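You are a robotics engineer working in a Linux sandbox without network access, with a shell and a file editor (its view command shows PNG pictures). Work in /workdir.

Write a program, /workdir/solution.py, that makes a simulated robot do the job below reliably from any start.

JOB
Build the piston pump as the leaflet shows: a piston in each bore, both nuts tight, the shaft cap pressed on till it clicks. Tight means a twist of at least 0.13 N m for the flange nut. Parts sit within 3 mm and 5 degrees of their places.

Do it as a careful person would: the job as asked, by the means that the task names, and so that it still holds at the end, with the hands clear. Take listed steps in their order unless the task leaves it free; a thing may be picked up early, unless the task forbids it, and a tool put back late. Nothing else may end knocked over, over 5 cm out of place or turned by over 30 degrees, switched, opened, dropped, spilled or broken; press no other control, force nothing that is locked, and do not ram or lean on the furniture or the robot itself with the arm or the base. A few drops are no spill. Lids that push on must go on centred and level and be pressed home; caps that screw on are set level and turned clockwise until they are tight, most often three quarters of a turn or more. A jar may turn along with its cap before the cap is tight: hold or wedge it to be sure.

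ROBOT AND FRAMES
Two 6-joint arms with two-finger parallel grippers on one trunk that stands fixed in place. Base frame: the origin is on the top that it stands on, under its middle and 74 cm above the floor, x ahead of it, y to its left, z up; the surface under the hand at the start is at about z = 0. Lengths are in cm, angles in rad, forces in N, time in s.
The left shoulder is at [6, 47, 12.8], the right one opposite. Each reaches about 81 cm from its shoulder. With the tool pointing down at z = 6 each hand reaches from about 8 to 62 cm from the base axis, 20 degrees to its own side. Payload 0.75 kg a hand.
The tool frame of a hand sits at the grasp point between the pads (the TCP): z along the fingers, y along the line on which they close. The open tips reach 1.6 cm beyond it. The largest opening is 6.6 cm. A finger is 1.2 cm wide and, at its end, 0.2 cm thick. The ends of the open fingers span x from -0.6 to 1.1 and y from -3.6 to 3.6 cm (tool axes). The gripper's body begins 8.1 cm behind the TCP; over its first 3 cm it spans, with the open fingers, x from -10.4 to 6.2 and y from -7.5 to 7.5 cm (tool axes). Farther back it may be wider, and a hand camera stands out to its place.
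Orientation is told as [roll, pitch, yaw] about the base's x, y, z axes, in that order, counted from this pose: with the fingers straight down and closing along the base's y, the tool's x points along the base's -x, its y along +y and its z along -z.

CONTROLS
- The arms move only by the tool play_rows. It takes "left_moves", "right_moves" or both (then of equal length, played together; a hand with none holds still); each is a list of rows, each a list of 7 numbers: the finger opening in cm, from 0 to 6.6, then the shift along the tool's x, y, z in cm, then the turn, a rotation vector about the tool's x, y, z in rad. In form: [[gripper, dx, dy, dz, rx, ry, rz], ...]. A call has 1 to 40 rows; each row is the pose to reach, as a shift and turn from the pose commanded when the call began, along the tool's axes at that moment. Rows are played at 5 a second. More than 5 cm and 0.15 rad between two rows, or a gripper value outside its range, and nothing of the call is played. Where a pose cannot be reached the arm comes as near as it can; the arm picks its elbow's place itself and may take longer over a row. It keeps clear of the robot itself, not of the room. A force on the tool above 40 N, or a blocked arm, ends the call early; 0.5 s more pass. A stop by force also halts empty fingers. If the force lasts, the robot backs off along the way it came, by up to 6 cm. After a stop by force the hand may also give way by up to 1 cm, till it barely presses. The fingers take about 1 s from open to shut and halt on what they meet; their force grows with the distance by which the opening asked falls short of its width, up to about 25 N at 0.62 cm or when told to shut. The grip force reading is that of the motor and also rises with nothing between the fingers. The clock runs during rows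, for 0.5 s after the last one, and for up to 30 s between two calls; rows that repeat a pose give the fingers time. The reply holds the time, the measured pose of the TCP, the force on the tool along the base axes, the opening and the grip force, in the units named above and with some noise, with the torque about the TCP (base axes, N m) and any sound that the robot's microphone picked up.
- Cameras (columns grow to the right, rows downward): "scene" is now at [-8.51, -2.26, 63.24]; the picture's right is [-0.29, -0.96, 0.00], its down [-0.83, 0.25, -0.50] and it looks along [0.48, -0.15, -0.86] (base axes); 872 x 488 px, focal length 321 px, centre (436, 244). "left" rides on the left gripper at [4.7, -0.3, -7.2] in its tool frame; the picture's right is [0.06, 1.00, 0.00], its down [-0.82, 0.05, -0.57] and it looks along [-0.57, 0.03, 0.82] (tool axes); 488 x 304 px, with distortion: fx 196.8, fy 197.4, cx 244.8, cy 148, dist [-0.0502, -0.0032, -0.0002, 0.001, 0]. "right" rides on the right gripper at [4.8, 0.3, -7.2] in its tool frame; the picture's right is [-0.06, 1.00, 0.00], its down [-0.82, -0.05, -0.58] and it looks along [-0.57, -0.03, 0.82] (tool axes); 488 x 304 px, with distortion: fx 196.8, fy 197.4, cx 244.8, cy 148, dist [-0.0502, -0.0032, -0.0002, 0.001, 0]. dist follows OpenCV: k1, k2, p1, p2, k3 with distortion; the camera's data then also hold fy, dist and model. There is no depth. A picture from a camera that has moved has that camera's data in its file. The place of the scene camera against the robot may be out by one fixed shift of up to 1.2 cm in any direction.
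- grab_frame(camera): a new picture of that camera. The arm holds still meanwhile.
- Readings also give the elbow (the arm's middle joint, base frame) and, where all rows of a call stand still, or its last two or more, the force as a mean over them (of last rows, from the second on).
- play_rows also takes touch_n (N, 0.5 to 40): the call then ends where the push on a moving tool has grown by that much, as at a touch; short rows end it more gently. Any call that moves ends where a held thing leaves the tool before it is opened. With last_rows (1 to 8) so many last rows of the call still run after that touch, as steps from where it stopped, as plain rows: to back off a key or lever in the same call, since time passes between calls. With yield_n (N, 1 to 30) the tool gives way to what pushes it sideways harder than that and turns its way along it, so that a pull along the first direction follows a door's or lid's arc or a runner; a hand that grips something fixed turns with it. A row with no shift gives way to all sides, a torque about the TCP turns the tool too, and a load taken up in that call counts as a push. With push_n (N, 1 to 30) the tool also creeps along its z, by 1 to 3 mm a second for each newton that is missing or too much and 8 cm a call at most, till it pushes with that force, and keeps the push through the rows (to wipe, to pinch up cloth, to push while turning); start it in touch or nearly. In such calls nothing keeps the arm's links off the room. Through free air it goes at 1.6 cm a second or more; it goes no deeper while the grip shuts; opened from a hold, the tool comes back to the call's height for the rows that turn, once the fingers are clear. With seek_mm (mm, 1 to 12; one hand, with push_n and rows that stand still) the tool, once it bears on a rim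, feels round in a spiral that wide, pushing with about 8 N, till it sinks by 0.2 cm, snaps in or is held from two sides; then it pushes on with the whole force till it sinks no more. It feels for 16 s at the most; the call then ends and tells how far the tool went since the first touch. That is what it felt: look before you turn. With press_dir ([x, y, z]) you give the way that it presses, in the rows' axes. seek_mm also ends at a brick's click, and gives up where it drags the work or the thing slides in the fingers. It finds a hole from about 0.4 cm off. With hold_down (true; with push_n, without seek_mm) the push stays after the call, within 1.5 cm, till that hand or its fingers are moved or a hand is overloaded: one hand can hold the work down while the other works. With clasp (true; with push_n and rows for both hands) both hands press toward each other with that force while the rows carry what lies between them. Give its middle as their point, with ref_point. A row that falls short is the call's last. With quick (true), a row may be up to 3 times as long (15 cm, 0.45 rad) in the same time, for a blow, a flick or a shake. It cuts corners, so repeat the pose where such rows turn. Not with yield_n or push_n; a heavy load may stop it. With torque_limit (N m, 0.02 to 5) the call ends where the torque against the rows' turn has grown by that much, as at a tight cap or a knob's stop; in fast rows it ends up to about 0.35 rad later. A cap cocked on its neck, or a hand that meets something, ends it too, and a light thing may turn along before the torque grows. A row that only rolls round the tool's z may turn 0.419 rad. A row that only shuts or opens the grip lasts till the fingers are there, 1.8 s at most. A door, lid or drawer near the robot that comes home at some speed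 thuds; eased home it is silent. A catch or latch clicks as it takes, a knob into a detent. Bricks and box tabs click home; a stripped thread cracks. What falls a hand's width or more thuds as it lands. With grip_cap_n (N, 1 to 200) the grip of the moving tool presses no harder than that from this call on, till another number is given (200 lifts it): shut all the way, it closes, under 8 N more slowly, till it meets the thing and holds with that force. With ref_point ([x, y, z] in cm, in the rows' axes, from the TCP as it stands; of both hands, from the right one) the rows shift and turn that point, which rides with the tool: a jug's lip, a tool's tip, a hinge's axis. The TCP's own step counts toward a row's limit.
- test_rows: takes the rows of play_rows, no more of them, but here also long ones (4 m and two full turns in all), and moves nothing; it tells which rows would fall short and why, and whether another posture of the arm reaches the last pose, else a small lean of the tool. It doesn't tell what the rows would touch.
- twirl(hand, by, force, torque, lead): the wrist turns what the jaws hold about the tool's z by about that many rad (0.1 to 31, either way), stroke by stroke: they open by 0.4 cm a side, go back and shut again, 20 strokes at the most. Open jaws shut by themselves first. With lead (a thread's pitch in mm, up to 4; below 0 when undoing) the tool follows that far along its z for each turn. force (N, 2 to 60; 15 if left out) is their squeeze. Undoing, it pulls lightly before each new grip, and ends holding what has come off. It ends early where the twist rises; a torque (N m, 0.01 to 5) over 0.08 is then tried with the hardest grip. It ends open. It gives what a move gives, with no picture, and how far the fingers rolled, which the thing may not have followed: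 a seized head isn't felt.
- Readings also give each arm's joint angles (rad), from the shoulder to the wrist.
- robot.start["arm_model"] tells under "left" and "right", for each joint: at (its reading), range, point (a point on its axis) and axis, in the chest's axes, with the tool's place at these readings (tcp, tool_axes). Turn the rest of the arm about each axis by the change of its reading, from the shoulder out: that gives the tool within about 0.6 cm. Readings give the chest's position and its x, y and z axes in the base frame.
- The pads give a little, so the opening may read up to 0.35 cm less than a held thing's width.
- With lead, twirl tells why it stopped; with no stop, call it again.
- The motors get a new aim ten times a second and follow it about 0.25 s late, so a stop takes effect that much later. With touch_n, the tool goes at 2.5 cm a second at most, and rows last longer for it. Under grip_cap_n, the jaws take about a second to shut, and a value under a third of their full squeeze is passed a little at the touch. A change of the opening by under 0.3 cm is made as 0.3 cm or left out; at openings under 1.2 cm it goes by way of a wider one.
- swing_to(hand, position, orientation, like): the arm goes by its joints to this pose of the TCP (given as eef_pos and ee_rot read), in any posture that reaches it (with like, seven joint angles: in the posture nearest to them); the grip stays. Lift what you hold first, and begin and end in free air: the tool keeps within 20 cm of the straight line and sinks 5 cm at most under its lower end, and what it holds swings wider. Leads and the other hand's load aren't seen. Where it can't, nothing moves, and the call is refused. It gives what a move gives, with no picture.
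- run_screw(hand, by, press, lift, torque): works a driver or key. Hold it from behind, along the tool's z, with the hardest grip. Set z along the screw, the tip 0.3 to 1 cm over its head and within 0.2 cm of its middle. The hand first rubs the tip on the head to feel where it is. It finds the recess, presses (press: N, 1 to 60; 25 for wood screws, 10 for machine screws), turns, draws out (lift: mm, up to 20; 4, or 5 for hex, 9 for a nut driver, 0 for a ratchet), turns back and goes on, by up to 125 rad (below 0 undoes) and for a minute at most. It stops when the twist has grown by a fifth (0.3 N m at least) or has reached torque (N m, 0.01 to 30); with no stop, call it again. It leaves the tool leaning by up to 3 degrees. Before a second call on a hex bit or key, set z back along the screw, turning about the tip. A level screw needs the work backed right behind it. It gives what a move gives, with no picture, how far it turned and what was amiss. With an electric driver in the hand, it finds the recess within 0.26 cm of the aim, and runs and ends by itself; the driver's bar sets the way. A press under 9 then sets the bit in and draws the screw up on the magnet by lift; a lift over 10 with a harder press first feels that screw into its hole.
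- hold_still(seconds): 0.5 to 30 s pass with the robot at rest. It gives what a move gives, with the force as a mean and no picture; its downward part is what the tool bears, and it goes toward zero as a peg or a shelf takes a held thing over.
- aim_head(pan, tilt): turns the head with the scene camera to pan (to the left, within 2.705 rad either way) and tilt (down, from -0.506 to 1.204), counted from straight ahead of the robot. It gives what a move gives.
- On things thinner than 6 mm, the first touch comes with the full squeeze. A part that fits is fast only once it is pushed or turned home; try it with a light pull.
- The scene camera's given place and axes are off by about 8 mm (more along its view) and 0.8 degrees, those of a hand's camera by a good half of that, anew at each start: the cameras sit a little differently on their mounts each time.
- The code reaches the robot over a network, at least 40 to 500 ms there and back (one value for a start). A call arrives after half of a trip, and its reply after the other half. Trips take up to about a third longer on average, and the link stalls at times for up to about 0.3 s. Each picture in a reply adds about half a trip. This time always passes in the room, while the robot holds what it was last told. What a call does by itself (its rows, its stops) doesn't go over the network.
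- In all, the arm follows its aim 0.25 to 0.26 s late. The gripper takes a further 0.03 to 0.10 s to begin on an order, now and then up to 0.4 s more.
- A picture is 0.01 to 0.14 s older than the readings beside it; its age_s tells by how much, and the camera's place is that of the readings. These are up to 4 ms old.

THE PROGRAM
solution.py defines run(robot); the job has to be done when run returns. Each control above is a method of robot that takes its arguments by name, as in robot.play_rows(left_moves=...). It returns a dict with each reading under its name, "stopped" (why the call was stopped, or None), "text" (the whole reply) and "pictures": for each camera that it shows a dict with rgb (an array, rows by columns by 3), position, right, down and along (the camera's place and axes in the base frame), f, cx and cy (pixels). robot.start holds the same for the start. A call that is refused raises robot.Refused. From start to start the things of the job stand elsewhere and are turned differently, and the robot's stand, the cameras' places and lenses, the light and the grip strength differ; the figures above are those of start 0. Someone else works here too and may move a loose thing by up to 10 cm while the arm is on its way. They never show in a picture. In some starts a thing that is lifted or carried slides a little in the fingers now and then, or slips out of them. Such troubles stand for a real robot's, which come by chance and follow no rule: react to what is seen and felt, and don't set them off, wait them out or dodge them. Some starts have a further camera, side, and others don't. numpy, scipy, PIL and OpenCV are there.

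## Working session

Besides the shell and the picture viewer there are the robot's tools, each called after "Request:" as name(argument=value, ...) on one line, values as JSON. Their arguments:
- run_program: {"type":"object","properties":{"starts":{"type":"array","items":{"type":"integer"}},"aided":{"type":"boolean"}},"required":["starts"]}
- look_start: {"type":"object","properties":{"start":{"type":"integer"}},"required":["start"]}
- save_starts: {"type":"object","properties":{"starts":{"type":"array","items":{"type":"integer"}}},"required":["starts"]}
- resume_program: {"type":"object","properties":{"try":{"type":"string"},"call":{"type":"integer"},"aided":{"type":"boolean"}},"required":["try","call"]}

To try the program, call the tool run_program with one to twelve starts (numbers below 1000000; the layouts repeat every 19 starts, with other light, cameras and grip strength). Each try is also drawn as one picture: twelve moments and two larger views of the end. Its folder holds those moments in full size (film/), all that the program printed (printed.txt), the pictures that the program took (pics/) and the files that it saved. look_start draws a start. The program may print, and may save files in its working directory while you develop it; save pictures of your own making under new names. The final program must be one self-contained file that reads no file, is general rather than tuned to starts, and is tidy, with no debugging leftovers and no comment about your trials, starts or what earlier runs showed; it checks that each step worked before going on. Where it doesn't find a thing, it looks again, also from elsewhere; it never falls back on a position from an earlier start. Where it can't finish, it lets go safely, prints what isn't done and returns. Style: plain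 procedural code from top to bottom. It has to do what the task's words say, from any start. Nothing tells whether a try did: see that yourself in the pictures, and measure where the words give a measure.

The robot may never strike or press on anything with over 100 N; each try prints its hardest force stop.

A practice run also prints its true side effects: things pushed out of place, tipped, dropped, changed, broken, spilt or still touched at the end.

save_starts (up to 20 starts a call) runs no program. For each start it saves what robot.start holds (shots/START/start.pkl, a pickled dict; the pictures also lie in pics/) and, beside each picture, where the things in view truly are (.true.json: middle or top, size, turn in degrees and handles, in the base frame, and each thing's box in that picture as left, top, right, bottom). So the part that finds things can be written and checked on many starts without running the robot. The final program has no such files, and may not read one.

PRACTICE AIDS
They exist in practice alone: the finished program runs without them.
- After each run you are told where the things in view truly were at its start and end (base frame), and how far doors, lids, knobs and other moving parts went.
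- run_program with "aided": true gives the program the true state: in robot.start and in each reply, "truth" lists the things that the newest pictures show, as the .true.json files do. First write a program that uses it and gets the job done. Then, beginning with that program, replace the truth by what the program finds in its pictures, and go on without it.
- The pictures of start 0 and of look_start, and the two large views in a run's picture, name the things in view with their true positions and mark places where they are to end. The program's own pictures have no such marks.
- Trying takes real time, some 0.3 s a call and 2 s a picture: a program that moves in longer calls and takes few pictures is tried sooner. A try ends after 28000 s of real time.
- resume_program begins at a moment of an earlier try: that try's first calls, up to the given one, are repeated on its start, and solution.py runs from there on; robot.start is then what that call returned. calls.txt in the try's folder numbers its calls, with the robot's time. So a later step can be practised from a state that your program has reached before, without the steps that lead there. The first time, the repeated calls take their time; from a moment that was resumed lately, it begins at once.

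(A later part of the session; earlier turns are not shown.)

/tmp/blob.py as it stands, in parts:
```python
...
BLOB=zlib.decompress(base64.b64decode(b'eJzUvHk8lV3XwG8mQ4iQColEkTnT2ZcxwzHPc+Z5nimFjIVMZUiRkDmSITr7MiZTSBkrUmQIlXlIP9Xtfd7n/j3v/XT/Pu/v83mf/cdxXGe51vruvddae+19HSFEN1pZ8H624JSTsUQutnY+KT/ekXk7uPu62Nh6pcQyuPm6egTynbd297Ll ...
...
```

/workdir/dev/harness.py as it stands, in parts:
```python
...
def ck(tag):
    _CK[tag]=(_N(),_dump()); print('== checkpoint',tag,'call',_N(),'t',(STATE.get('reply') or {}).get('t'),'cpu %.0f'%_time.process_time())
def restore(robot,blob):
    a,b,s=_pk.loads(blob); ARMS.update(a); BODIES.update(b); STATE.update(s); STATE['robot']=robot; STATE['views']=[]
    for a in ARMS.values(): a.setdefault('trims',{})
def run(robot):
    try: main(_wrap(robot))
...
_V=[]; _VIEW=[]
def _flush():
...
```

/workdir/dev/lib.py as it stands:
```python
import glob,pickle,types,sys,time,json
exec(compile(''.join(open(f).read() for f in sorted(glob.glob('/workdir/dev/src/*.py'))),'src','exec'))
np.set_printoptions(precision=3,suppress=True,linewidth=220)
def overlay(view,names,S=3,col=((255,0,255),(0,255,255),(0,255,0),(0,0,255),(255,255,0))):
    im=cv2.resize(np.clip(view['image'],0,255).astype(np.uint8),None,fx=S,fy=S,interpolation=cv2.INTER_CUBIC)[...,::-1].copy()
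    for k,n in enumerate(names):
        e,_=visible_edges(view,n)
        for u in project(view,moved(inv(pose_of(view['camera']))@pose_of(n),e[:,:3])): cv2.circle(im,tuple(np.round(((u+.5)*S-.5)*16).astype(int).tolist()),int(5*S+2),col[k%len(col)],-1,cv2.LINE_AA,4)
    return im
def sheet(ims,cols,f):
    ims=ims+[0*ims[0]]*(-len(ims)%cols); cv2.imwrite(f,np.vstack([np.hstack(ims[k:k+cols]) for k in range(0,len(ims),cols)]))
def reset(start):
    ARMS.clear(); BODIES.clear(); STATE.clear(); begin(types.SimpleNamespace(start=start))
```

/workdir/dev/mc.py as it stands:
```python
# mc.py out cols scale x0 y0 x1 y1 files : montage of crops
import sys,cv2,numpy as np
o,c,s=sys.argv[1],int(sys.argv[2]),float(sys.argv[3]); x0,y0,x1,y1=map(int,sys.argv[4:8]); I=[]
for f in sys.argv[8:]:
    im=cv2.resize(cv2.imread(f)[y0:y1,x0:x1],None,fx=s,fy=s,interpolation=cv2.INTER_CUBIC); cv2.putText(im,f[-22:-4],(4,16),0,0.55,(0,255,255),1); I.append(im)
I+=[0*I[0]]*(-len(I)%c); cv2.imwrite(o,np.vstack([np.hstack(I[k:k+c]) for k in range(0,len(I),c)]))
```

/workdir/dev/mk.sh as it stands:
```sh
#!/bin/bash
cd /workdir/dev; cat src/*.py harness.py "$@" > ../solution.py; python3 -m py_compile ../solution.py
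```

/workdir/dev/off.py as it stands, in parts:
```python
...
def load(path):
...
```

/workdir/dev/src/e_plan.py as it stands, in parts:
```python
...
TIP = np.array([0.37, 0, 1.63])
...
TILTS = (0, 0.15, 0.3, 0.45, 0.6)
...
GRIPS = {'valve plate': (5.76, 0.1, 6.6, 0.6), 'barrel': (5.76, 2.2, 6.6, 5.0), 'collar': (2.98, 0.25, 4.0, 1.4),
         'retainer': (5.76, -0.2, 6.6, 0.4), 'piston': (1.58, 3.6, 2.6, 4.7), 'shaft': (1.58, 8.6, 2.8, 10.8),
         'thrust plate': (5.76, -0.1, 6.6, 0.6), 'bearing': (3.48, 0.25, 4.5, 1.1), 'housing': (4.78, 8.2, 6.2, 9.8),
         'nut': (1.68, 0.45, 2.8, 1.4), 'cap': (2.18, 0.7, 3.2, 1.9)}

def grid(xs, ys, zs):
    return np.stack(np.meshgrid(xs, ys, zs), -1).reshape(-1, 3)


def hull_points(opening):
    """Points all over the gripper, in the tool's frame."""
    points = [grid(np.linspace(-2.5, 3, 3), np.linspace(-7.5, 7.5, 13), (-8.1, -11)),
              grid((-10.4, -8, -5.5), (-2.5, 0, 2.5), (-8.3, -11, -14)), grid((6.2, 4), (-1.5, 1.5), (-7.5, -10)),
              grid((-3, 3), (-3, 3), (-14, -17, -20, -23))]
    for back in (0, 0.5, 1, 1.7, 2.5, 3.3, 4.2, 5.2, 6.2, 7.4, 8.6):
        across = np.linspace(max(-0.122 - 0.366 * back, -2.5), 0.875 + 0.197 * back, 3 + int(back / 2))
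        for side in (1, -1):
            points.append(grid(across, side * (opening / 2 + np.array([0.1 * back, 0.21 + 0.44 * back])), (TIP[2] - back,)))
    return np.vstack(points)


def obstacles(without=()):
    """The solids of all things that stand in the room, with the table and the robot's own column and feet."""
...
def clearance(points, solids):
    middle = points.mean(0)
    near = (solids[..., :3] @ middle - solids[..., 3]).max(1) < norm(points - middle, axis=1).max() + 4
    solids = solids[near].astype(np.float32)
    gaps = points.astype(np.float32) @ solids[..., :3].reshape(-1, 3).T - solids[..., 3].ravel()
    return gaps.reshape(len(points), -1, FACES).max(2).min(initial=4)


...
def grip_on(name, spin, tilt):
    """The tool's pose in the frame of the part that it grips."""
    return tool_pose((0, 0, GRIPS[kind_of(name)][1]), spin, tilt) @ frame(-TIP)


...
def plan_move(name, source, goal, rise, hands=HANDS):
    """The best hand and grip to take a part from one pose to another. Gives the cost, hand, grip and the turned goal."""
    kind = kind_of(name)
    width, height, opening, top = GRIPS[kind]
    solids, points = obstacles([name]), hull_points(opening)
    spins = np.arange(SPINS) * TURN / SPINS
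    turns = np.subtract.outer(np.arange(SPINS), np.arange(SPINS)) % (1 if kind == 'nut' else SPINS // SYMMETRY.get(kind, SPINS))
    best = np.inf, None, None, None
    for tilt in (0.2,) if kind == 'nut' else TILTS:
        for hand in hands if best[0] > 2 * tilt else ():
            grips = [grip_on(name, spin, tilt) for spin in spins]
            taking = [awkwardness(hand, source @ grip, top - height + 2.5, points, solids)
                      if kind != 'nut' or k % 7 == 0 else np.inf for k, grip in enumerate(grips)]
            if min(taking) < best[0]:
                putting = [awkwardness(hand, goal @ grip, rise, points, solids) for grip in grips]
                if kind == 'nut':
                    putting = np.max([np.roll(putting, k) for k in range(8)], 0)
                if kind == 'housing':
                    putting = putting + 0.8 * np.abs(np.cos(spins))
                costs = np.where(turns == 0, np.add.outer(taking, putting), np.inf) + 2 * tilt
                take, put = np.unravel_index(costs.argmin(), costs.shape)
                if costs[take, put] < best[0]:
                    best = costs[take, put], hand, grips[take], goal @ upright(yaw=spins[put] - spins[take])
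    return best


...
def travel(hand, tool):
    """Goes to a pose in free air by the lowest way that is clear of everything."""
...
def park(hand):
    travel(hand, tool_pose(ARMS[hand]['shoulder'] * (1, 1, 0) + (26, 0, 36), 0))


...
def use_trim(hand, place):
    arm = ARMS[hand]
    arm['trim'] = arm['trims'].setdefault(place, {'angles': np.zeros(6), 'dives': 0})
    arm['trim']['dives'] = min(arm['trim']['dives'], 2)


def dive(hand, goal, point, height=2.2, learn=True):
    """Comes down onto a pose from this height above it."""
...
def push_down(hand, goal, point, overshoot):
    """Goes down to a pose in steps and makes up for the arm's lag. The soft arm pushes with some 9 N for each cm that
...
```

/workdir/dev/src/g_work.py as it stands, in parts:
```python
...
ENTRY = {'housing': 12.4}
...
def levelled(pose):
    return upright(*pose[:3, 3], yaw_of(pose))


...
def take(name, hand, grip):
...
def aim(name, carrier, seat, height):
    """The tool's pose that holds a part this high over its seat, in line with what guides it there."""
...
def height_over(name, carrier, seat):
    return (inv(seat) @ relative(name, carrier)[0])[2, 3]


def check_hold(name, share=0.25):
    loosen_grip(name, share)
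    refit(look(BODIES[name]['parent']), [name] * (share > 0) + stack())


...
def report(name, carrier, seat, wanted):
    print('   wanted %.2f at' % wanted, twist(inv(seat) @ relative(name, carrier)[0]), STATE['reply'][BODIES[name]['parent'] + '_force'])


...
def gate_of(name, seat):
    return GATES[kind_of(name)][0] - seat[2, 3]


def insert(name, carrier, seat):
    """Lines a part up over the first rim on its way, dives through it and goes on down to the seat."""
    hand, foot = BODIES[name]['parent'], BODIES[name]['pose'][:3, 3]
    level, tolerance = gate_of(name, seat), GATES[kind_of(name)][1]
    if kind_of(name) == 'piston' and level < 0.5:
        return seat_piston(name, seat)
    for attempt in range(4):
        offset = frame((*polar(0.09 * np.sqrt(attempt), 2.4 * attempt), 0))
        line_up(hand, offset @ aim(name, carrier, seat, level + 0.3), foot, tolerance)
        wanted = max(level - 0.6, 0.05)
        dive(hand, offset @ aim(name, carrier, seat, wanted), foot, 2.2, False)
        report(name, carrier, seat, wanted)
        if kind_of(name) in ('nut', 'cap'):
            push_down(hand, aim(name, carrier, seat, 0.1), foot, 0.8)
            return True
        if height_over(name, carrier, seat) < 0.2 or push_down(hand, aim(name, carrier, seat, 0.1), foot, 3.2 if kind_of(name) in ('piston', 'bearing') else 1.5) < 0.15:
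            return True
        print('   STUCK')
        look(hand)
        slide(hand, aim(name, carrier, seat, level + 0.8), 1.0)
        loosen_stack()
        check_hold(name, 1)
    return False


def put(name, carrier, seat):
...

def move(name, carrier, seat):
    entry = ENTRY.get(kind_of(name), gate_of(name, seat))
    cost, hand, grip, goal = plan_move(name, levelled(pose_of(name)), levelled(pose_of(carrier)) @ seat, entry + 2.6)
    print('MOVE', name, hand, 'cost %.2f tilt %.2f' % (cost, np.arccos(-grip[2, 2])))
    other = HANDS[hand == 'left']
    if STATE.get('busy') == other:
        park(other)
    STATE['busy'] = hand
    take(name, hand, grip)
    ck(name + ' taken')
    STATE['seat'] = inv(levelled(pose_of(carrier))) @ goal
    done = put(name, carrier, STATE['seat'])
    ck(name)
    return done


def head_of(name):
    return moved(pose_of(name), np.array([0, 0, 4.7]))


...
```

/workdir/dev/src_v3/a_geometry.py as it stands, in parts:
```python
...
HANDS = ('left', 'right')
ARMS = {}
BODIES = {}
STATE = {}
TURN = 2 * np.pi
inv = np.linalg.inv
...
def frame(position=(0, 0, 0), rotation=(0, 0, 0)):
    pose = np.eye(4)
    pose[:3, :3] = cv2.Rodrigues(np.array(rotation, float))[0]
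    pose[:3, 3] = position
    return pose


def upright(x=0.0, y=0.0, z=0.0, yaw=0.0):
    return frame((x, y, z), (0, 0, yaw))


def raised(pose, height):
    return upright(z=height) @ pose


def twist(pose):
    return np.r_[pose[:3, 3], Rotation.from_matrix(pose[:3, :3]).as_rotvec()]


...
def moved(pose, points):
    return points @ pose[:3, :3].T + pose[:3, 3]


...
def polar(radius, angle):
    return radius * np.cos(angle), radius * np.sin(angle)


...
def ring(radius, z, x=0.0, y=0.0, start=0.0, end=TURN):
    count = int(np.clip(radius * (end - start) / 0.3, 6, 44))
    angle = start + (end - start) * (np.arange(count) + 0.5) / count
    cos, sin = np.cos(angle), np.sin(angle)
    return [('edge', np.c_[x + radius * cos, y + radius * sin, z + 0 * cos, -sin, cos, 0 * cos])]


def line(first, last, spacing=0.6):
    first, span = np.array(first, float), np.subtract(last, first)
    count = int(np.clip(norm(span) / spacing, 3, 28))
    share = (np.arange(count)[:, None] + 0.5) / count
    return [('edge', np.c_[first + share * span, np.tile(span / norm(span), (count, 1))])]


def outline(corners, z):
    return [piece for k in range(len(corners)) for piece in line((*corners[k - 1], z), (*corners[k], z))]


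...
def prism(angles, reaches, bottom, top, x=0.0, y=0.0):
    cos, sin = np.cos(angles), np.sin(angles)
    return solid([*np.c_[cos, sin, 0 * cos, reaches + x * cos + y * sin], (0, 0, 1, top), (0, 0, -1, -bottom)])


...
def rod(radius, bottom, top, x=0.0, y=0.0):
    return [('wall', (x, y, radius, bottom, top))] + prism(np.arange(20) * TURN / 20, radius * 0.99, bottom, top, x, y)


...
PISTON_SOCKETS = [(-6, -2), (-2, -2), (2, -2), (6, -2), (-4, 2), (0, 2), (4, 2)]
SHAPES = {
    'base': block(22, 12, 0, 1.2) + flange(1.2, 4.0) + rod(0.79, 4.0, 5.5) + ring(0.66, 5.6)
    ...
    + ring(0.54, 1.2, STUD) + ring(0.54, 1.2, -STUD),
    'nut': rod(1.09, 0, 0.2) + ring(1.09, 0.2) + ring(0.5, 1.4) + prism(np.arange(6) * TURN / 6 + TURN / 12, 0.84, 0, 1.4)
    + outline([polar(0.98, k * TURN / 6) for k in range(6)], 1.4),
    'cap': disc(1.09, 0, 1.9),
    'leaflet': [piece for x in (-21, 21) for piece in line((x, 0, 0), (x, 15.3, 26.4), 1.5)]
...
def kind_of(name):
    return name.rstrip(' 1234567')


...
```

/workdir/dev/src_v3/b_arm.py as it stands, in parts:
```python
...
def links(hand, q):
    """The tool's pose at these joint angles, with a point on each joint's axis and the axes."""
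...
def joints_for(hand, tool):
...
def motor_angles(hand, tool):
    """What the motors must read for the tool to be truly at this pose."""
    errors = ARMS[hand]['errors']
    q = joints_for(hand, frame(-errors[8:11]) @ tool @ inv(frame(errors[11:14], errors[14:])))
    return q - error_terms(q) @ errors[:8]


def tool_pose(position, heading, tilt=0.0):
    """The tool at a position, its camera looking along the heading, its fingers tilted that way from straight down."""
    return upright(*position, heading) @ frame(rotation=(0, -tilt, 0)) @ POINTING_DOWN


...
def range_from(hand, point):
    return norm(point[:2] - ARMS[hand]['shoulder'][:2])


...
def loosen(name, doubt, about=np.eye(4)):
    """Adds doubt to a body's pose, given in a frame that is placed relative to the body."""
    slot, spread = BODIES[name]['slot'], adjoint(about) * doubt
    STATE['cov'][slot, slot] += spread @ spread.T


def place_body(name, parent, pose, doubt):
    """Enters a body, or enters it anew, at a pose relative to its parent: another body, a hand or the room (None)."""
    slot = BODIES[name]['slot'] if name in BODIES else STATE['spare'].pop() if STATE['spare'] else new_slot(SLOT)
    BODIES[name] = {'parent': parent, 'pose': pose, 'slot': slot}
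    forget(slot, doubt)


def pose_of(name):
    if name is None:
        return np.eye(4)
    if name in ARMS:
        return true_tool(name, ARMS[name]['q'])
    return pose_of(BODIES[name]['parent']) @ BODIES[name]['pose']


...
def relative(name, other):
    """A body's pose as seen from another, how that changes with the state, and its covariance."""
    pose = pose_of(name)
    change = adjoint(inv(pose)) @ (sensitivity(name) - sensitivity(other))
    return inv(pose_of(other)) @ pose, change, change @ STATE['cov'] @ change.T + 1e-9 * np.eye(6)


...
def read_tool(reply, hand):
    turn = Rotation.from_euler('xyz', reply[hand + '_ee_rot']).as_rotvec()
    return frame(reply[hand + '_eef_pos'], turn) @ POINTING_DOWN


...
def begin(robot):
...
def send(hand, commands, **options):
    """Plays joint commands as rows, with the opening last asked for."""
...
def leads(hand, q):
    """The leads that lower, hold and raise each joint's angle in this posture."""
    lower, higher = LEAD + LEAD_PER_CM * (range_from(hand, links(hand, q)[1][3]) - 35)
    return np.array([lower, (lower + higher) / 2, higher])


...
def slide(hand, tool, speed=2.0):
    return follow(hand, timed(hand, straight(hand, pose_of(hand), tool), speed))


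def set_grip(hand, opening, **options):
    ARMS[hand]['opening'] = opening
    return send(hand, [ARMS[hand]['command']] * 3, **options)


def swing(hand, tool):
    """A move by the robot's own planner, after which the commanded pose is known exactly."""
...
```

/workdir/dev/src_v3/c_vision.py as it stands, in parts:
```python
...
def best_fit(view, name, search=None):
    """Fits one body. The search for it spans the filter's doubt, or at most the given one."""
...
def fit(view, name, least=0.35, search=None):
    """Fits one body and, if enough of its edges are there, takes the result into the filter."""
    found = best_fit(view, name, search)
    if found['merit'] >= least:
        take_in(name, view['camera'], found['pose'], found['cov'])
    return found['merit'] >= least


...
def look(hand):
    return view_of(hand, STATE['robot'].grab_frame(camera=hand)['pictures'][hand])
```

```bash
cd /workdir/runs/043_start0; head -22 printed.txt | cut -c1-200; cd /workdir/dev; python3 mc.py /tmp/m.png 3 0.5 0 0 1080 672 ../runs/043_start0/o{555,557,565,569,578,685}.jpg
```

```text
MOVE nut 1 right cost 3.42 tilt 0.20
  travel 554 miss [-0.186 -0.463  1.514] lead [ -2 -33 -61 -13 134  20] [1.2, 4.4, -0.7]
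  look 555
    fit shaft rack   0.64/0.33 [-0.011 -0.001  0.023 -0.003 -0.007 -0.004]
    fit nut 1        0.56/1.00 [-0.003 -0.001  0.022 -0.001 -0.    -0.148]
    dive 556 [  6.8   0.6 -15. ] rot [-58.  17.  -1.] n 3 trim [  0.  -6. -17.  -2.  47.   6.]
  look 557
    fit right fingers 0.89/1.00 [-0.001  0.     0.001  0.    -0.    -0.   ]
    fit shaft rack   0.59/0.33 [ 0.051 -0.045  0.012 -0.003 -0.001 -0.003]
    fit nut 1        0.48/1.00 [ 0.016  0.004  0.026  0.     0.    -0.042]
# 558 STOPPED stopped in row 8 (right hand): the force on the tool passed its limit at 48 N (the readings are from after the stop); the commanded pose is now the measured one
    dive 558 [ 5.1 -0.2 -3.1] rot [-37.  13.  -0.] n 3 trim [  0.  -6. -17.  -2.  47.   6.]
    dive 559 [1.1 0.6 7.8] rot [15. -9.  2.] n 4 trim [  0.  -4. -10.  -3.  34.   6.]
    dive 560 [1.2 0.1 5.8] rot [ 7. -2.  3.] n 5 trim [-0. -2. -5. -2. 26.  4.]
    dive 561 [-0.   0.8  4.2] rot [ 9. -2. -4.] n 6 trim [-1. -0. -2. -1. 18.  3.]
    dive 562 [-0.2  0.1  3.6] rot [ 7. -2.  3.] n 7 trim [-1.  1.  1. -0. 12.  1.]
  grip 563 0 -> width 1.81 force 24.8 dq [-1  1  2  4 -3 -4] [-0.9, -0.7, 9.1]
  look 565
    fit nut 1        0.57/0.88 [-0.052 -0.012  0.068 -0.02   0.039 -0.025]
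== checkpoint nut 1 taken call 565 t 961.1 cpu 1
  travel 566 miss [ 0.004 -0.082 -0.516] lead [ -4   6 -13   1   8  -7] [-3.5, -5.9, -3.0]
  look 567
```

View /tmp/m.png

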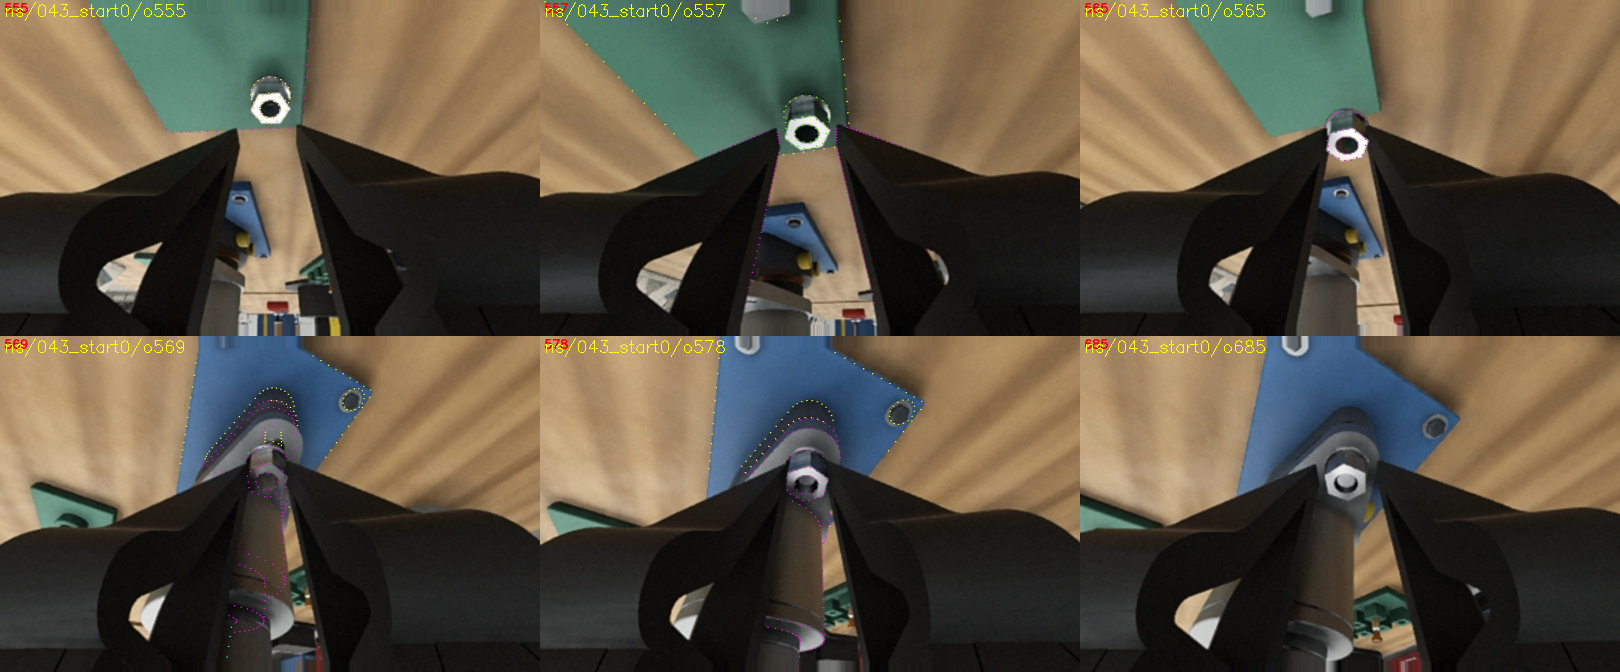

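View /workdir/runs/043_start0/film.png

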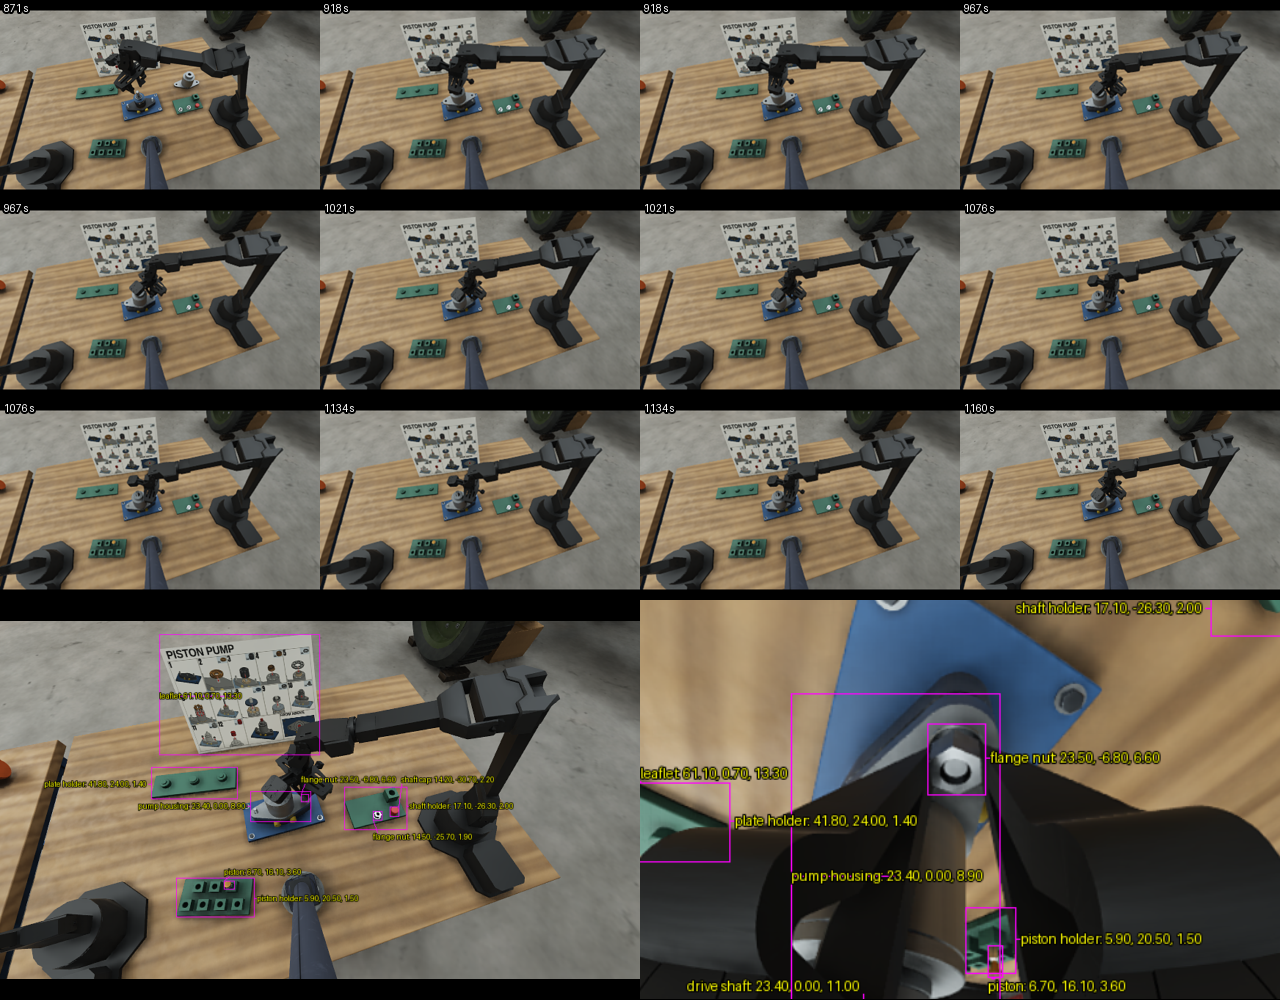

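```bash
cd /workdir/dev; cat > /tmp/a.py <<'E'
exec(open('/workdir/dev/lib.py').read())
L=pickle.load(open('/workdir/runs/043_start0/log.pkl','rb'))
reset(pickle.load(open('/workdir/runs/008_start0/log.pkl','rb'))[0][2])
print(L[0][2]['right_joint angles'],L[0][2]['right_eef_pos'])
n,kw,r=L[1]; print(n,len(kw['right_moves'])); print(r['text'][:900])
C=pickle.load(open('/workdir/runs/042_start0/ck.pkl','rb')); a,b,s=pickle.loads(C['housing'][1])
c=a['right']['command']; print(c,a['right']['q'])
T=links('right',c)[0]
for row in kw['right_moves']:
    P=T@frame(row[1:4],row[4:]); print(P[:3,3],joints_for('right',P))
print(r['right_joint angles'])
print(L[3][2]['text'][:300])
E
python3 /tmp/a.py
```

```text
[1.22, 0.22, 0.0, 1.176, -0.002, 1.384, 0.047] [22.87, -1.0, 27.28]
play_rows 12
t: 940.2
left_eef_pos: [32.14, 47.36, 35.96]
left_ee_rot: [0.04, -0.053, -0.007]
left_force: [0.2, 0.1, -0.2]
left_wrist_torque: [0.03, -0.03, 0.04]
left_width: 6.56
left_grasp_force: 0.1
left_joint angles: [0.017, -0.265, 0.0, 1.403, -0.044, 1.953, -0.007]
left_elbow: [3.89, 47.01, 43.3]
right_eef_pos: [14.68, -20.2, 5.87]
right_ee_rot: [-0.019, -0.272, 1.567]
right_force: [1.2, 4.4, -0.7]
right_wrist_torque: [-0.14, 0.06, 0.02]
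right_width: 2.77
right_grasp_force: 0.0
right_joint angles: [1.203, -0.222, 0.0, 2.449, 0.129, 0.658, -0.456]
right_elbow: [5.69, -47.7, 43.4]
right joints allow a turn about the tool's z of: [3.491, -2.618]
chest position: [0.0, -0.0, 12.8]
chest axes: [[1.0, 0.0, 0.0], [0.0, 1.0, 0.0], [0.0, 0.0, 1.0]]
head pan, tilt: [-0.293, 1.044]
[ 1.221  0.311  1.008 -0.002  1.511  0.049] [ 1.221  0.31   1.031 -0.006  1.506  0.052]
[22.836 -1.321 28.138] [1.216 0.237 1.116 0.005 1.457 0.018]
[22.168 -2.634 26.05 ] [ 1.214  0.177  1.268  0.018  1.377 -0.036]
[21.403 -4.22  23.825] [ 1.212  0.117  1.421  0.032  1.298 -0.09 ]
[20.621 -5.911 21.683] [ 1.21   0.062  1.561  0.044  1.225 -0.14 ]
[19.825 -7.688 19.618] [ 1.209  0.012  1.691  0.055  1.157 -0.186]
[19.019 -9.538 17.621] [ 1.207 -0.036  1.813  0.065  1.093 -0.23 ]
[ 18.205 -11.45   15.688] [ 1.206 -0.081  1.93   0.075  1.033 -0.271]
[ 17.384 -13.419  13.817] [ 1.204 -0.124  2.041  0.085  0.974 -0.31 ]
[ 16.557 -15.44   12.002] [ 1.203 -0.166  2.149  0.094  0.918 -0.349]
[ 15.727 -17.505  10.246] [ 1.202 -0.206  2.252  0.103  0.864 -0.385]
[ 14.975 -19.403   8.71 ] [ 1.201 -0.241  2.344  0.111  0.817 -0.418]
[ 14.598 -20.364   7.959] [ 1.2   -0.258  2.388  0.115  0.793 -0.434]
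[1.203, -0.222, 0.0, 2.449, 0.129, 0.658, -0.456]
t: 943.6
left_eef_pos: [32.13, 47.36, 35.96]
left_ee_rot: [0.04, -0.053, -0.007]
left_force: [0.1, -0.3, 0.2]
left_wrist_torque: [0.02, 0.02, 0.05]
left_width: 6.56
left_grasp_force: 0.0
left_joint angles: [0.017, -0.265, 0.0, 1.403, -0.044, 1.953, -0.007]
left_elbow: [3.89, 47.01, 43.3]
right_eef_p
```

```bash
cd /workdir/runs; ls 043_start0/film | head -20; python3 - <<'E'
import cv2,glob,numpy as np
f=sorted(glob.glob('043_start0/film/*'))
ims=[cv2.imread(x) for x in f]; print([i.shape for i in ims])
E
grep -n "10.4" /workdir/dev/*.py | head -5
```

```text
00_871s.png
01_918s.png
02_918s.png
03_967s.png
04_967s.png
05_1021s.png
06_1021s.png
07_1076s.png
08_1076s.png
09_1134s.png
10_1134s.png
11_1160s.png
[(400, 640, 3), (400, 640, 3), (400, 640, 3), (400, 640, 3), (400, 640, 3), (400, 640, 3), (400, 640, 3), (400, 640, 3), (400, 640, 3), (400, 640, 3), (400, 640, 3), (400, 640, 3)]
```

```bash
cd /workdir/dev; cat > p4.py <<'E'
def main(robot):
    begin(robot)
    robot.aim_head(pan=-0.6,tilt=0.45)
    k=0
    for hd,op in ((0.97,2.8),(0.97+np.pi/2,2.8)):
        T=tool_pose((22,-23,42),hd)
        swing('right',T); set_grip('right',op)
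        p=robot.grab_frame(camera='scene')['pictures']['scene']
        S=3; im=cv2.resize(np.asarray(p['rgb'],np.uint8),None,fx=S,fy=S,interpolation=cv2.INTER_CUBIC)[...,::-1].copy()
        im=np.clip(255*(im/255.)**0.6,0,255).astype(np.uint8)
        R=np.array([p['right'],p['down'],p['along']])
        def pr(P):
            c=(moved(pose_of('right'),np.array(P,float))-p['position'])@R.T
            return tuple(np.round((c[:2]/c[2]*p['f']+(p['cx'],p['cy']))*S).astype(int).tolist())
        for z in (1.63,-6,-8.1,-11.1):
            cv2.line(im,pr((-10.4,0,z)),pr((6.2,0,z)),(0,255,0),1); cv2.line(im,pr((0,-7.5,z)),pr((0,7.5,z)),(0,255,255),1)
        u=pr((0,0,-7)); cv2.imwrite('g%d.png'%k,im[max(0,u[1]-350):u[1]+300,max(0,u[0]-400):u[0]+400]); k+=1
E
./mk.sh p4.py
```

```text
(no output)
```

Request:
run_program(starts=[0])

```text
start 0: the program ran to its end; ended at 2 s after 2 calls; force stops 0; side effects: none; picture: runs/044_start0/film.png
truly, at the start (base frame, cm): valve plate middle [43.1, 32.2, 2.7], turned -99.0 degrees; cylinder barrel middle [9.4, -13.6, 2.5], turned -91.0 degrees; guide collar middle [19.4, -20.8, 1.9], turned -91.0 degrees; retainer plate middle [41.8, 23.8, 2.6], turned -99.0 degrees; piston middle [5.6, 26.7, 3.6], turned -106.0 degrees; piston middle [4.5, 22.9, 3.6], turned -106.0 degrees; piston middle [3.4, 19.0, 3.6], turned -106.0 degrees; piston middle [2.3, 15.2, 3.6], turned -106.0 degrees; piston middle [8.9, 23.7, 3.6], turned -106.0 degrees; piston middle [7.8, 19.9, 3.6], turned -106.0 degrees; piston middle [6.7, 16.0, 3.6], turned -106.0 degrees; drive shaft middle [19.2, -31.8, 6.6], turned -91.0 degrees; thrust plate middle [40.5, 15.4, 2.7], turned -99.0 degrees; shaft bearing middle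 [19.1, -26.3, 1.8], turned -91.0 degrees; pump housing middle [31.3, -31.8, 4.9], turned -99.0 degrees; flange nut middle [14.6, -20.7, 1.9], turned -91.0 degrees
truly, at the end (base frame, cm): valve plate middle [43.1, 32.2, 2.7], turned -99.0 degrees; cylinder barrel middle [9.4, -13.6, 2.5], turned -91.0 degrees; guide collar middle [19.4, -20.8, 1.9], turned -91.0 degrees; retainer plate middle [41.8, 23.8, 2.6], turned -99.0 degrees; drive shaft middle [19.2, -31.8, 6.6], turned -91.0 degrees; thrust plate middle [40.5, 15.4, 2.7], turned -99.0 degrees; shaft bearing middle [19.1, -26.3, 1.8], turned -91.0 degrees; pump housing middle [31.3, -31.8, 4.9], turned -99.0 degrees; flange nut middle [14.6, -20.7, 1.9], turned -91.0 degrees; shaft cap middle [14.2, -30.6, 2.2], turned -91.0 degrees; shaft holder middle [17.1, -26.2, 2.0], turned -91.0 degrees; plate holder middle [41.8, 23.8, 1.4], turned -99.0 degrees; piston holder middle [5.9, 20.4, 1.5], turned -106.0 degrees
REFUSED swing_to it found no way there; nothing moved
EXC Refused('it found no way there; nothing moved') [('run', 1337), ('main', 1385), ('swing', 464), ('f', 1316), ('call', 68), ('_answer', 54)]
```

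```bash
cd /workdir/dev; sed -i 's/tool_pose((22,-23,42),hd)/tool_pose((20,-24,34),hd)/; s/tilt=0.45/tilt=0.55/; s/(0.97,2.8),(0.97+np.pi\/2,2.8)/(0.92,2.8),(0.92-np.pi\/2,2.8)/' p4.py; ./mk.sh p4.py
```

```text
(no output)
```

Request:
run_program(starts=[0])

```text
start 0: the program ran to its end; ended at 11 s after 7 calls; force stops 0; side effects: none; picture: runs/045_start0/film.png
truly, at the start (base frame, cm): valve plate middle [43.1, 32.2, 2.7], turned -99.0 degrees; cylinder barrel middle [9.4, -13.6, 2.5], turned -91.0 degrees; guide collar middle [19.4, -20.8, 1.9], turned -91.0 degrees; retainer plate middle [41.8, 23.8, 2.6], turned -99.0 degrees; piston middle [5.6, 26.7, 3.6], turned -106.0 degrees; piston middle [4.5, 22.9, 3.6], turned -106.0 degrees; piston middle [3.4, 19.0, 3.6], turned -106.0 degrees; piston middle [2.3, 15.2, 3.6], turned -106.0 degrees; piston middle [8.9, 23.7, 3.6], turned -106.0 degrees; piston middle [7.8, 19.9, 3.6], turned -106.0 degrees; piston middle [6.7, 16.0, 3.6], turned -106.0 degrees; drive shaft middle [19.2, -31.8, 6.6], turned -91.0 degrees; thrust plate middle [40.5, 15.4, 2.7], turned -99.0 degrees; shaft bearing middle [19.1, -26.3, 1.8], turned -91.0 degrees; pump housing middle [31.3, -31.8, 4.9], turned -99.0 degrees; flange nut middle [14.6, -20.7, 1.9], turned -91.0 degrees
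truly, at the end (base frame, cm): valve plate middle [43.1, 32.2, 2.7], turned -99.0 degrees; cylinder barrel middle [9.4, -13.6, 2.5], turned -91.0 degrees; guide collar middle [19.4, -20.8, 1.9], turned -91.0 degrees; retainer plate middle [41.8, 23.8, 2.6], turned -99.0 degrees; drive shaft middle [19.2, -31.8, 6.6], turned -91.0 degrees; thrust plate middle [40.5, 15.4, 2.7], turned -99.0 degrees; shaft bearing middle [19.1, -26.3, 1.8], turned -91.0 degrees; pump housing middle [31.3, -31.8, 4.9], turned -99.0 degrees; flange nut middle [14.6, -20.7, 1.9], turned -91.0 degrees; flange nut middle [14.5, -25.7, 1.9], turned -91.0 degrees; shaft cap middle [14.2, -30.6, 2.2], turned -91.0 degrees; shaft holder middle [17.1, -26.2, 2.0], turned -91.0 degrees; plate holder middle [41.8, 23.8, 1.4], turned -99.0 degrees; piston holder middle [5.9, 20.4, 1.5], turned -106.0 degrees
```

```bash
cd /workdir/runs/045_start0; python3 -c "
import cv2,numpy as np
a=[cv2.imread('g%d.png'%k) for k in (0,1)]; h=min(x.shape[0] for x in a); cv2.imwrite('/tmp/m.png',np.hstack([x[:h] for x in a]))"
```

```text
(no output)
```

View /tmp/m.png

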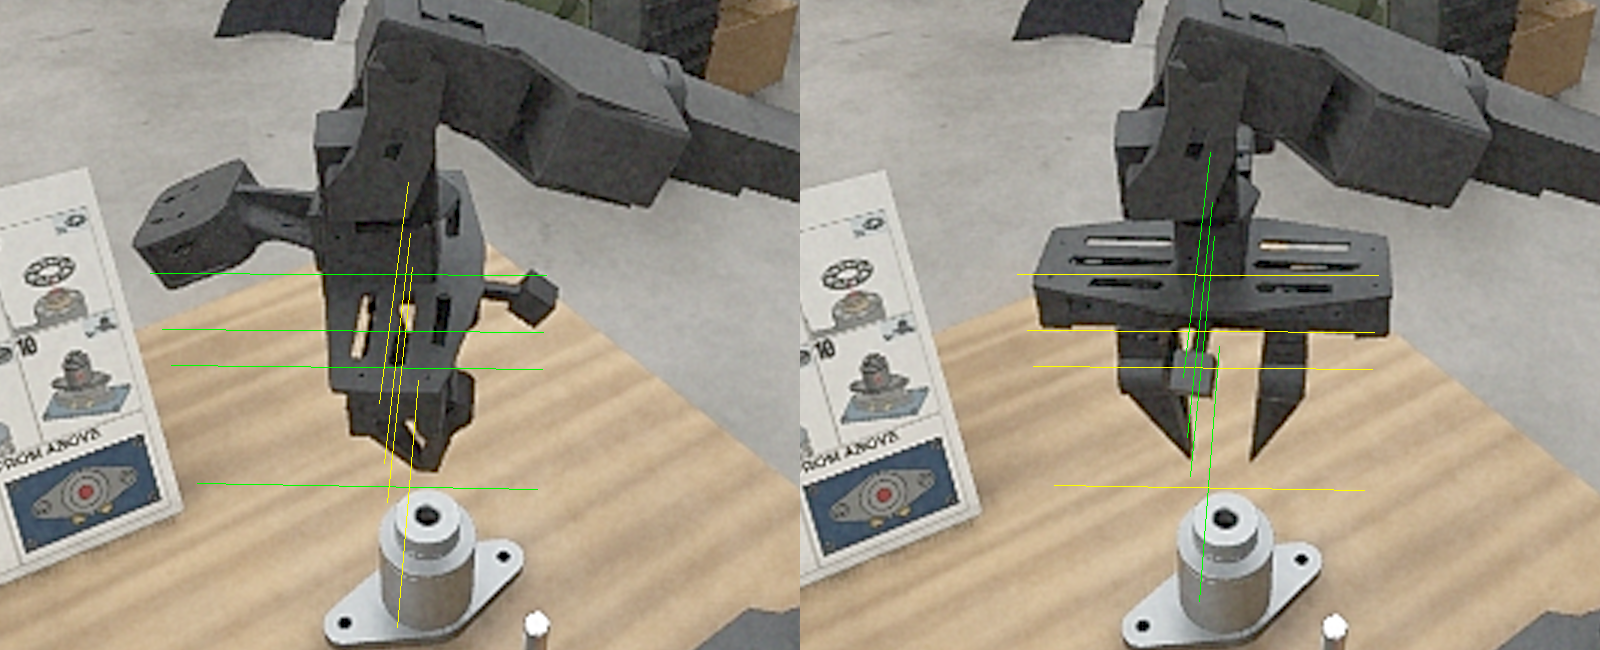

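```bash
cd /workdir/dev; python3 mc.py /tmp/m.png 4 2.2 450 130 630 330 ../runs/043_start0/o{555,557,565,578}.jpg
```

```text
(no output)
```

View /tmp/m.png

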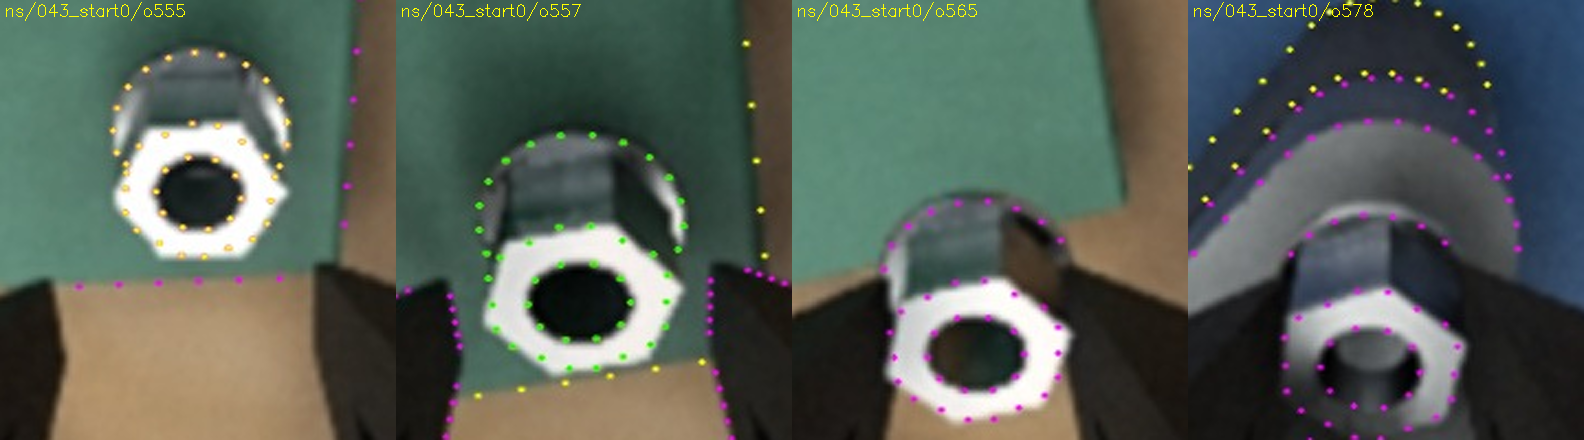

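```bash
cd /workdir/dev; python3 - <<'E'
s=open('src/a_geometry.py').read()
old=s[s.index("    'nut': rod(1.09"):s.index("    'cap': disc")]
s=s.replace(old,"""    'nut': rod(1.09, 0, 0.2) + ring(1.09, 0.2) + ring(0.5, 1.4) + prism(np.arange(6) * TURN / 6, 0.84, 0, 1.4)
    + outline(HEXAGON, 1.4) + [piece for corner in HEXAGON for piece in line((*corner, 0.3), (*corner, 1.3))],
""")
s=s.replace("SHAPES = {","HEXAGON = [polar(0.98, (k + 0.5) * TURN / 6) for k in range(6)]\nSHAPES = {")
open('src/a_geometry.py','w').write(s)
s=open('src/e_plan.py').read()
s=s.replace("grid((-10.4, -8, -5.5), (-2.5, 0, 2.5), (-8.3, -11, -14)), grid((6.2, 4), (-1.5, 1.5), (-7.5, -10)),","grid((-10.8, -8, -5.5), (-2.5, 0, 2.5), (-10.2, -12.5, -15)), grid((6.6, 4), (-1.5, 1.5), (-7.2, -10)),")
s=s.replace("np.linspace(-2.5, 3, 3), np.linspace(-7.5, 7.5, 13)","np.linspace(-3, 3, 5), np.linspace(-7.5, 7.5, 13)")
s=s.replace("for tilt in (0.2,) if kind == 'nut' else TILTS:","for tilt in TILTS[:1] if screwing else TILTS:")
s=s.replace("                if kind == 'nut':\n                    putting = np.max([np.roll(putting, k) for k in range(8)], 0)","                if screwing:\n                    putting = np.max([np.roll(putting, k) for k in range(8)], 0)")
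s=s.replace("    best = np.inf, None, None, None\n","    screwing = kind == 'nut' and goal[2, 3] > 1\n    best = np.inf, None, None, None\n")
s=s.replace("""    return tool_pose((0, 0, GRIPS[kind_of(name)][1]), spin, tilt) @ frame(-TIP)""","""    if kind_of(name) == 'nut':
        return tool_pose((0, 0, GRIPS['nut'][1]), spin + TURN / 12, tilt) @ frame(-TIP * (0, 0, 1))
    return tool_pose((0, 0, GRIPS[kind_of(name)][1]), spin, tilt) @ frame(-TIP)""")
s=s.replace("'nut': (1.68, 0.45, 2.8, 1.4)","'nut': (1.68, 0.55, 2.8, 1.4)")
open('src/e_plan.py','w').write(s)
s=open('src/g_work.py').read()
s=s.replace("""            push_down(hand, aim(name, carrier, seat, 0.1), foot, 0.8)
""","""            push_down(hand, aim(name, carrier, seat, 0.9 if kind_of(name) == 'nut' else -0.5), foot, 0.8 if kind_of(name) == 'nut' else 3.2)
""")
old=s[s.index("def move("):s.index("def head_of")]
s=s.replace(old,'''def call_on(hand):
    other = HANDS[hand == 'left']
    if STATE.get('busy') == other:
        park(other)
    STATE['busy'] = hand


def set_down(name, pose):
    hand, foot = BODIES[name]['parent'], BODIES[name]['pose'][:3, 3]
    goal = pose @ inv(BODIES[name]['pose'])
    travel(hand, raised(goal, 2.5))
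    use_trim(hand, 'table')
    dive(hand, raised(goal, 0.5), foot)
    push_down(hand, raised(goal, -0.15), foot, 0.7)
    stands = levelled(pose_of(name))
    set_grip(hand, GRIPS[kind_of(name)][2])
    ARMS[hand]['held'] = None
    place_body(name, None, raised(stands, -stands[2, 3]), (0.3, 0.3, 0.02, 0.002, 0.002, 0.05))
    slide(hand, raised(pose_of(hand), GRIPS[kind_of(name)][3] + 2), 1.0)
    return fit(look(hand), name)


def hand_over(name, goal, rise):
    """Sets a part down on a free spot of the table from where one of the hands can take it to its goal."""
    solids = obstacles([name])[1:]
    spots = [spot for spot in grid(np.arange(12, 52, 3), np.arange(-30, 31, 3), (0,))
             if clearance(spot + grid((-4, 0, 4), (-4, 0, 4), (1, 5)), solids) > 2]
    spots.sort(key=lambda spot: max(range_from(hand, spot) for hand in HANDS))
    for spot in spots[:12]:
        if plan_move(name, upright(*spot), goal, rise)[0] < np.inf:
            cost, hand, grip, pose = plan_move(name, levelled(pose_of(name)), upright(*spot), 2.5)
            print('HAND OVER', spot, hand, cost)
            if cost < np.inf:
                call_on(hand)
                take(name, hand, grip)
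                return set_down(name, pose)
    return False


def move(name, carrier, seat):
    entry = ENTRY.get(kind_of(name), gate_of(name, seat))
    cost, hand, grip, goal = plan_move(name, levelled(pose_of(name)), levelled(pose_of(carrier)) @ seat, entry + 2.6)
    if cost == np.inf and hand_over(name, levelled(pose_of(carrier)) @ seat, entry + 2.6):
        cost, hand, grip, goal = plan_move(name, levelled(pose_of(name)), levelled(pose_of(carrier)) @ seat, entry + 2.6)
    print('MOVE', name, hand, 'cost %.2f tilt %.2f' % (cost, np.arccos(-grip[2, 2])))
    call_on(hand)
    take(name, hand, grip)
    ck(name + ' taken')
    STATE['seat'] = inv(levelled(pose_of(carrier))) @ goal
    done = put(name, carrier, STATE['seat'])
    ck(name)
    return done


def tighten(name, seat):
    hand = BODIES[name]['parent']
    arm, roll = ARMS[hand], np.eye(6)[5]
    height = height_over(name, 'base', seat)
    for stroke in range(60):
        start = motor_angles(hand, aim(name, 'base', seat, height))
        start = start + leads(hand, start)[1] * (1 - roll) + arm['trim']['angles']
        rows = 4 if height > 0.25 else 14
        reply = send(hand, [start + roll * angle for angle in np.linspace(0, TURN / 6, rows + 1)[1:]], torque_limit=0.2)
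        print('  S', stroke, round(height, 2), twist(inv(seat) @ relative(name, 'base')[0]), ((arm['command'] - arm['q']) * 1000).round().astype(int), reply[hand + '_wrist_torque'][2], reply[hand + '_force'], reply[hand + '_width'], reply['t'])
        if reply['stopped']:
            break
        height = max(0, height - 0.02)
        set_grip(hand, 2.6)
        send(hand, [start + roll * angle for angle in (0.7, 0.35, 0)])
        if stroke % 3 == 2:
            cov, held = STATE['cov'].copy(), BODIES[name]['pose']
            loosen(name, (0.05, 0.05, 0.2, 0.01, 0.01, 0.05))
            view = look(hand)
            found = best_fit(view, name)
            STATE['cov'] = cov
            print('     seen', round(found['merit'], 2), twist(inv(seat) @ relative(view['camera'], 'base')[0] @ found['pose']))
        set_grip(hand, 0)
        ck('stroke %d' % stroke) if stroke % 10 == 9 else None


''')
open('src/g_work.py','w').write(s)
s=open('harness.py').read()
s=s.replace("    for a in ARMS.values(): a.setdefault('trims',{})\n","""    for h,a in ARMS.items():
        q=joints_for(h,read_tool(robot.start,h))
        if np.abs(q-a['q']).max()>0.012: print('DESYNC',h,q-a['q']); a['command']=a['command']+q-a['q']; a['q']=q
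""")
open('harness.py','w').write(s)
E
cat > p3.py <<'E'
def main(robot):
    restore(robot,BLOB); _V.append(1)
    name='nut 1'
    move(name,'base',upright(6.8,0,5.2))
    seat=STATE['seat']; hand=STATE['busy']; arm=ARMS[hand]
    check_hold(name,1); report(name,'base',seat,0)
    tighten(name,seat); ck('tight')
    print(STATE['reply'].keys())
    for k in range(14):
        r=send(hand,[arm['command']+np.eye(6)[5]*0.012]*3)
        print('  T',k,round(arm['q'][5],4),round((arm['command']-arm['q'])[5]*1000),r[hand+'_wrist_torque'][2],r[hand+'_width'],r[hand+'_grasp_force'])
    look(hand)
    _flush()
E
python3 res.py 042 'housing' p3.py
```

```text
try 042_start0 call 553
```

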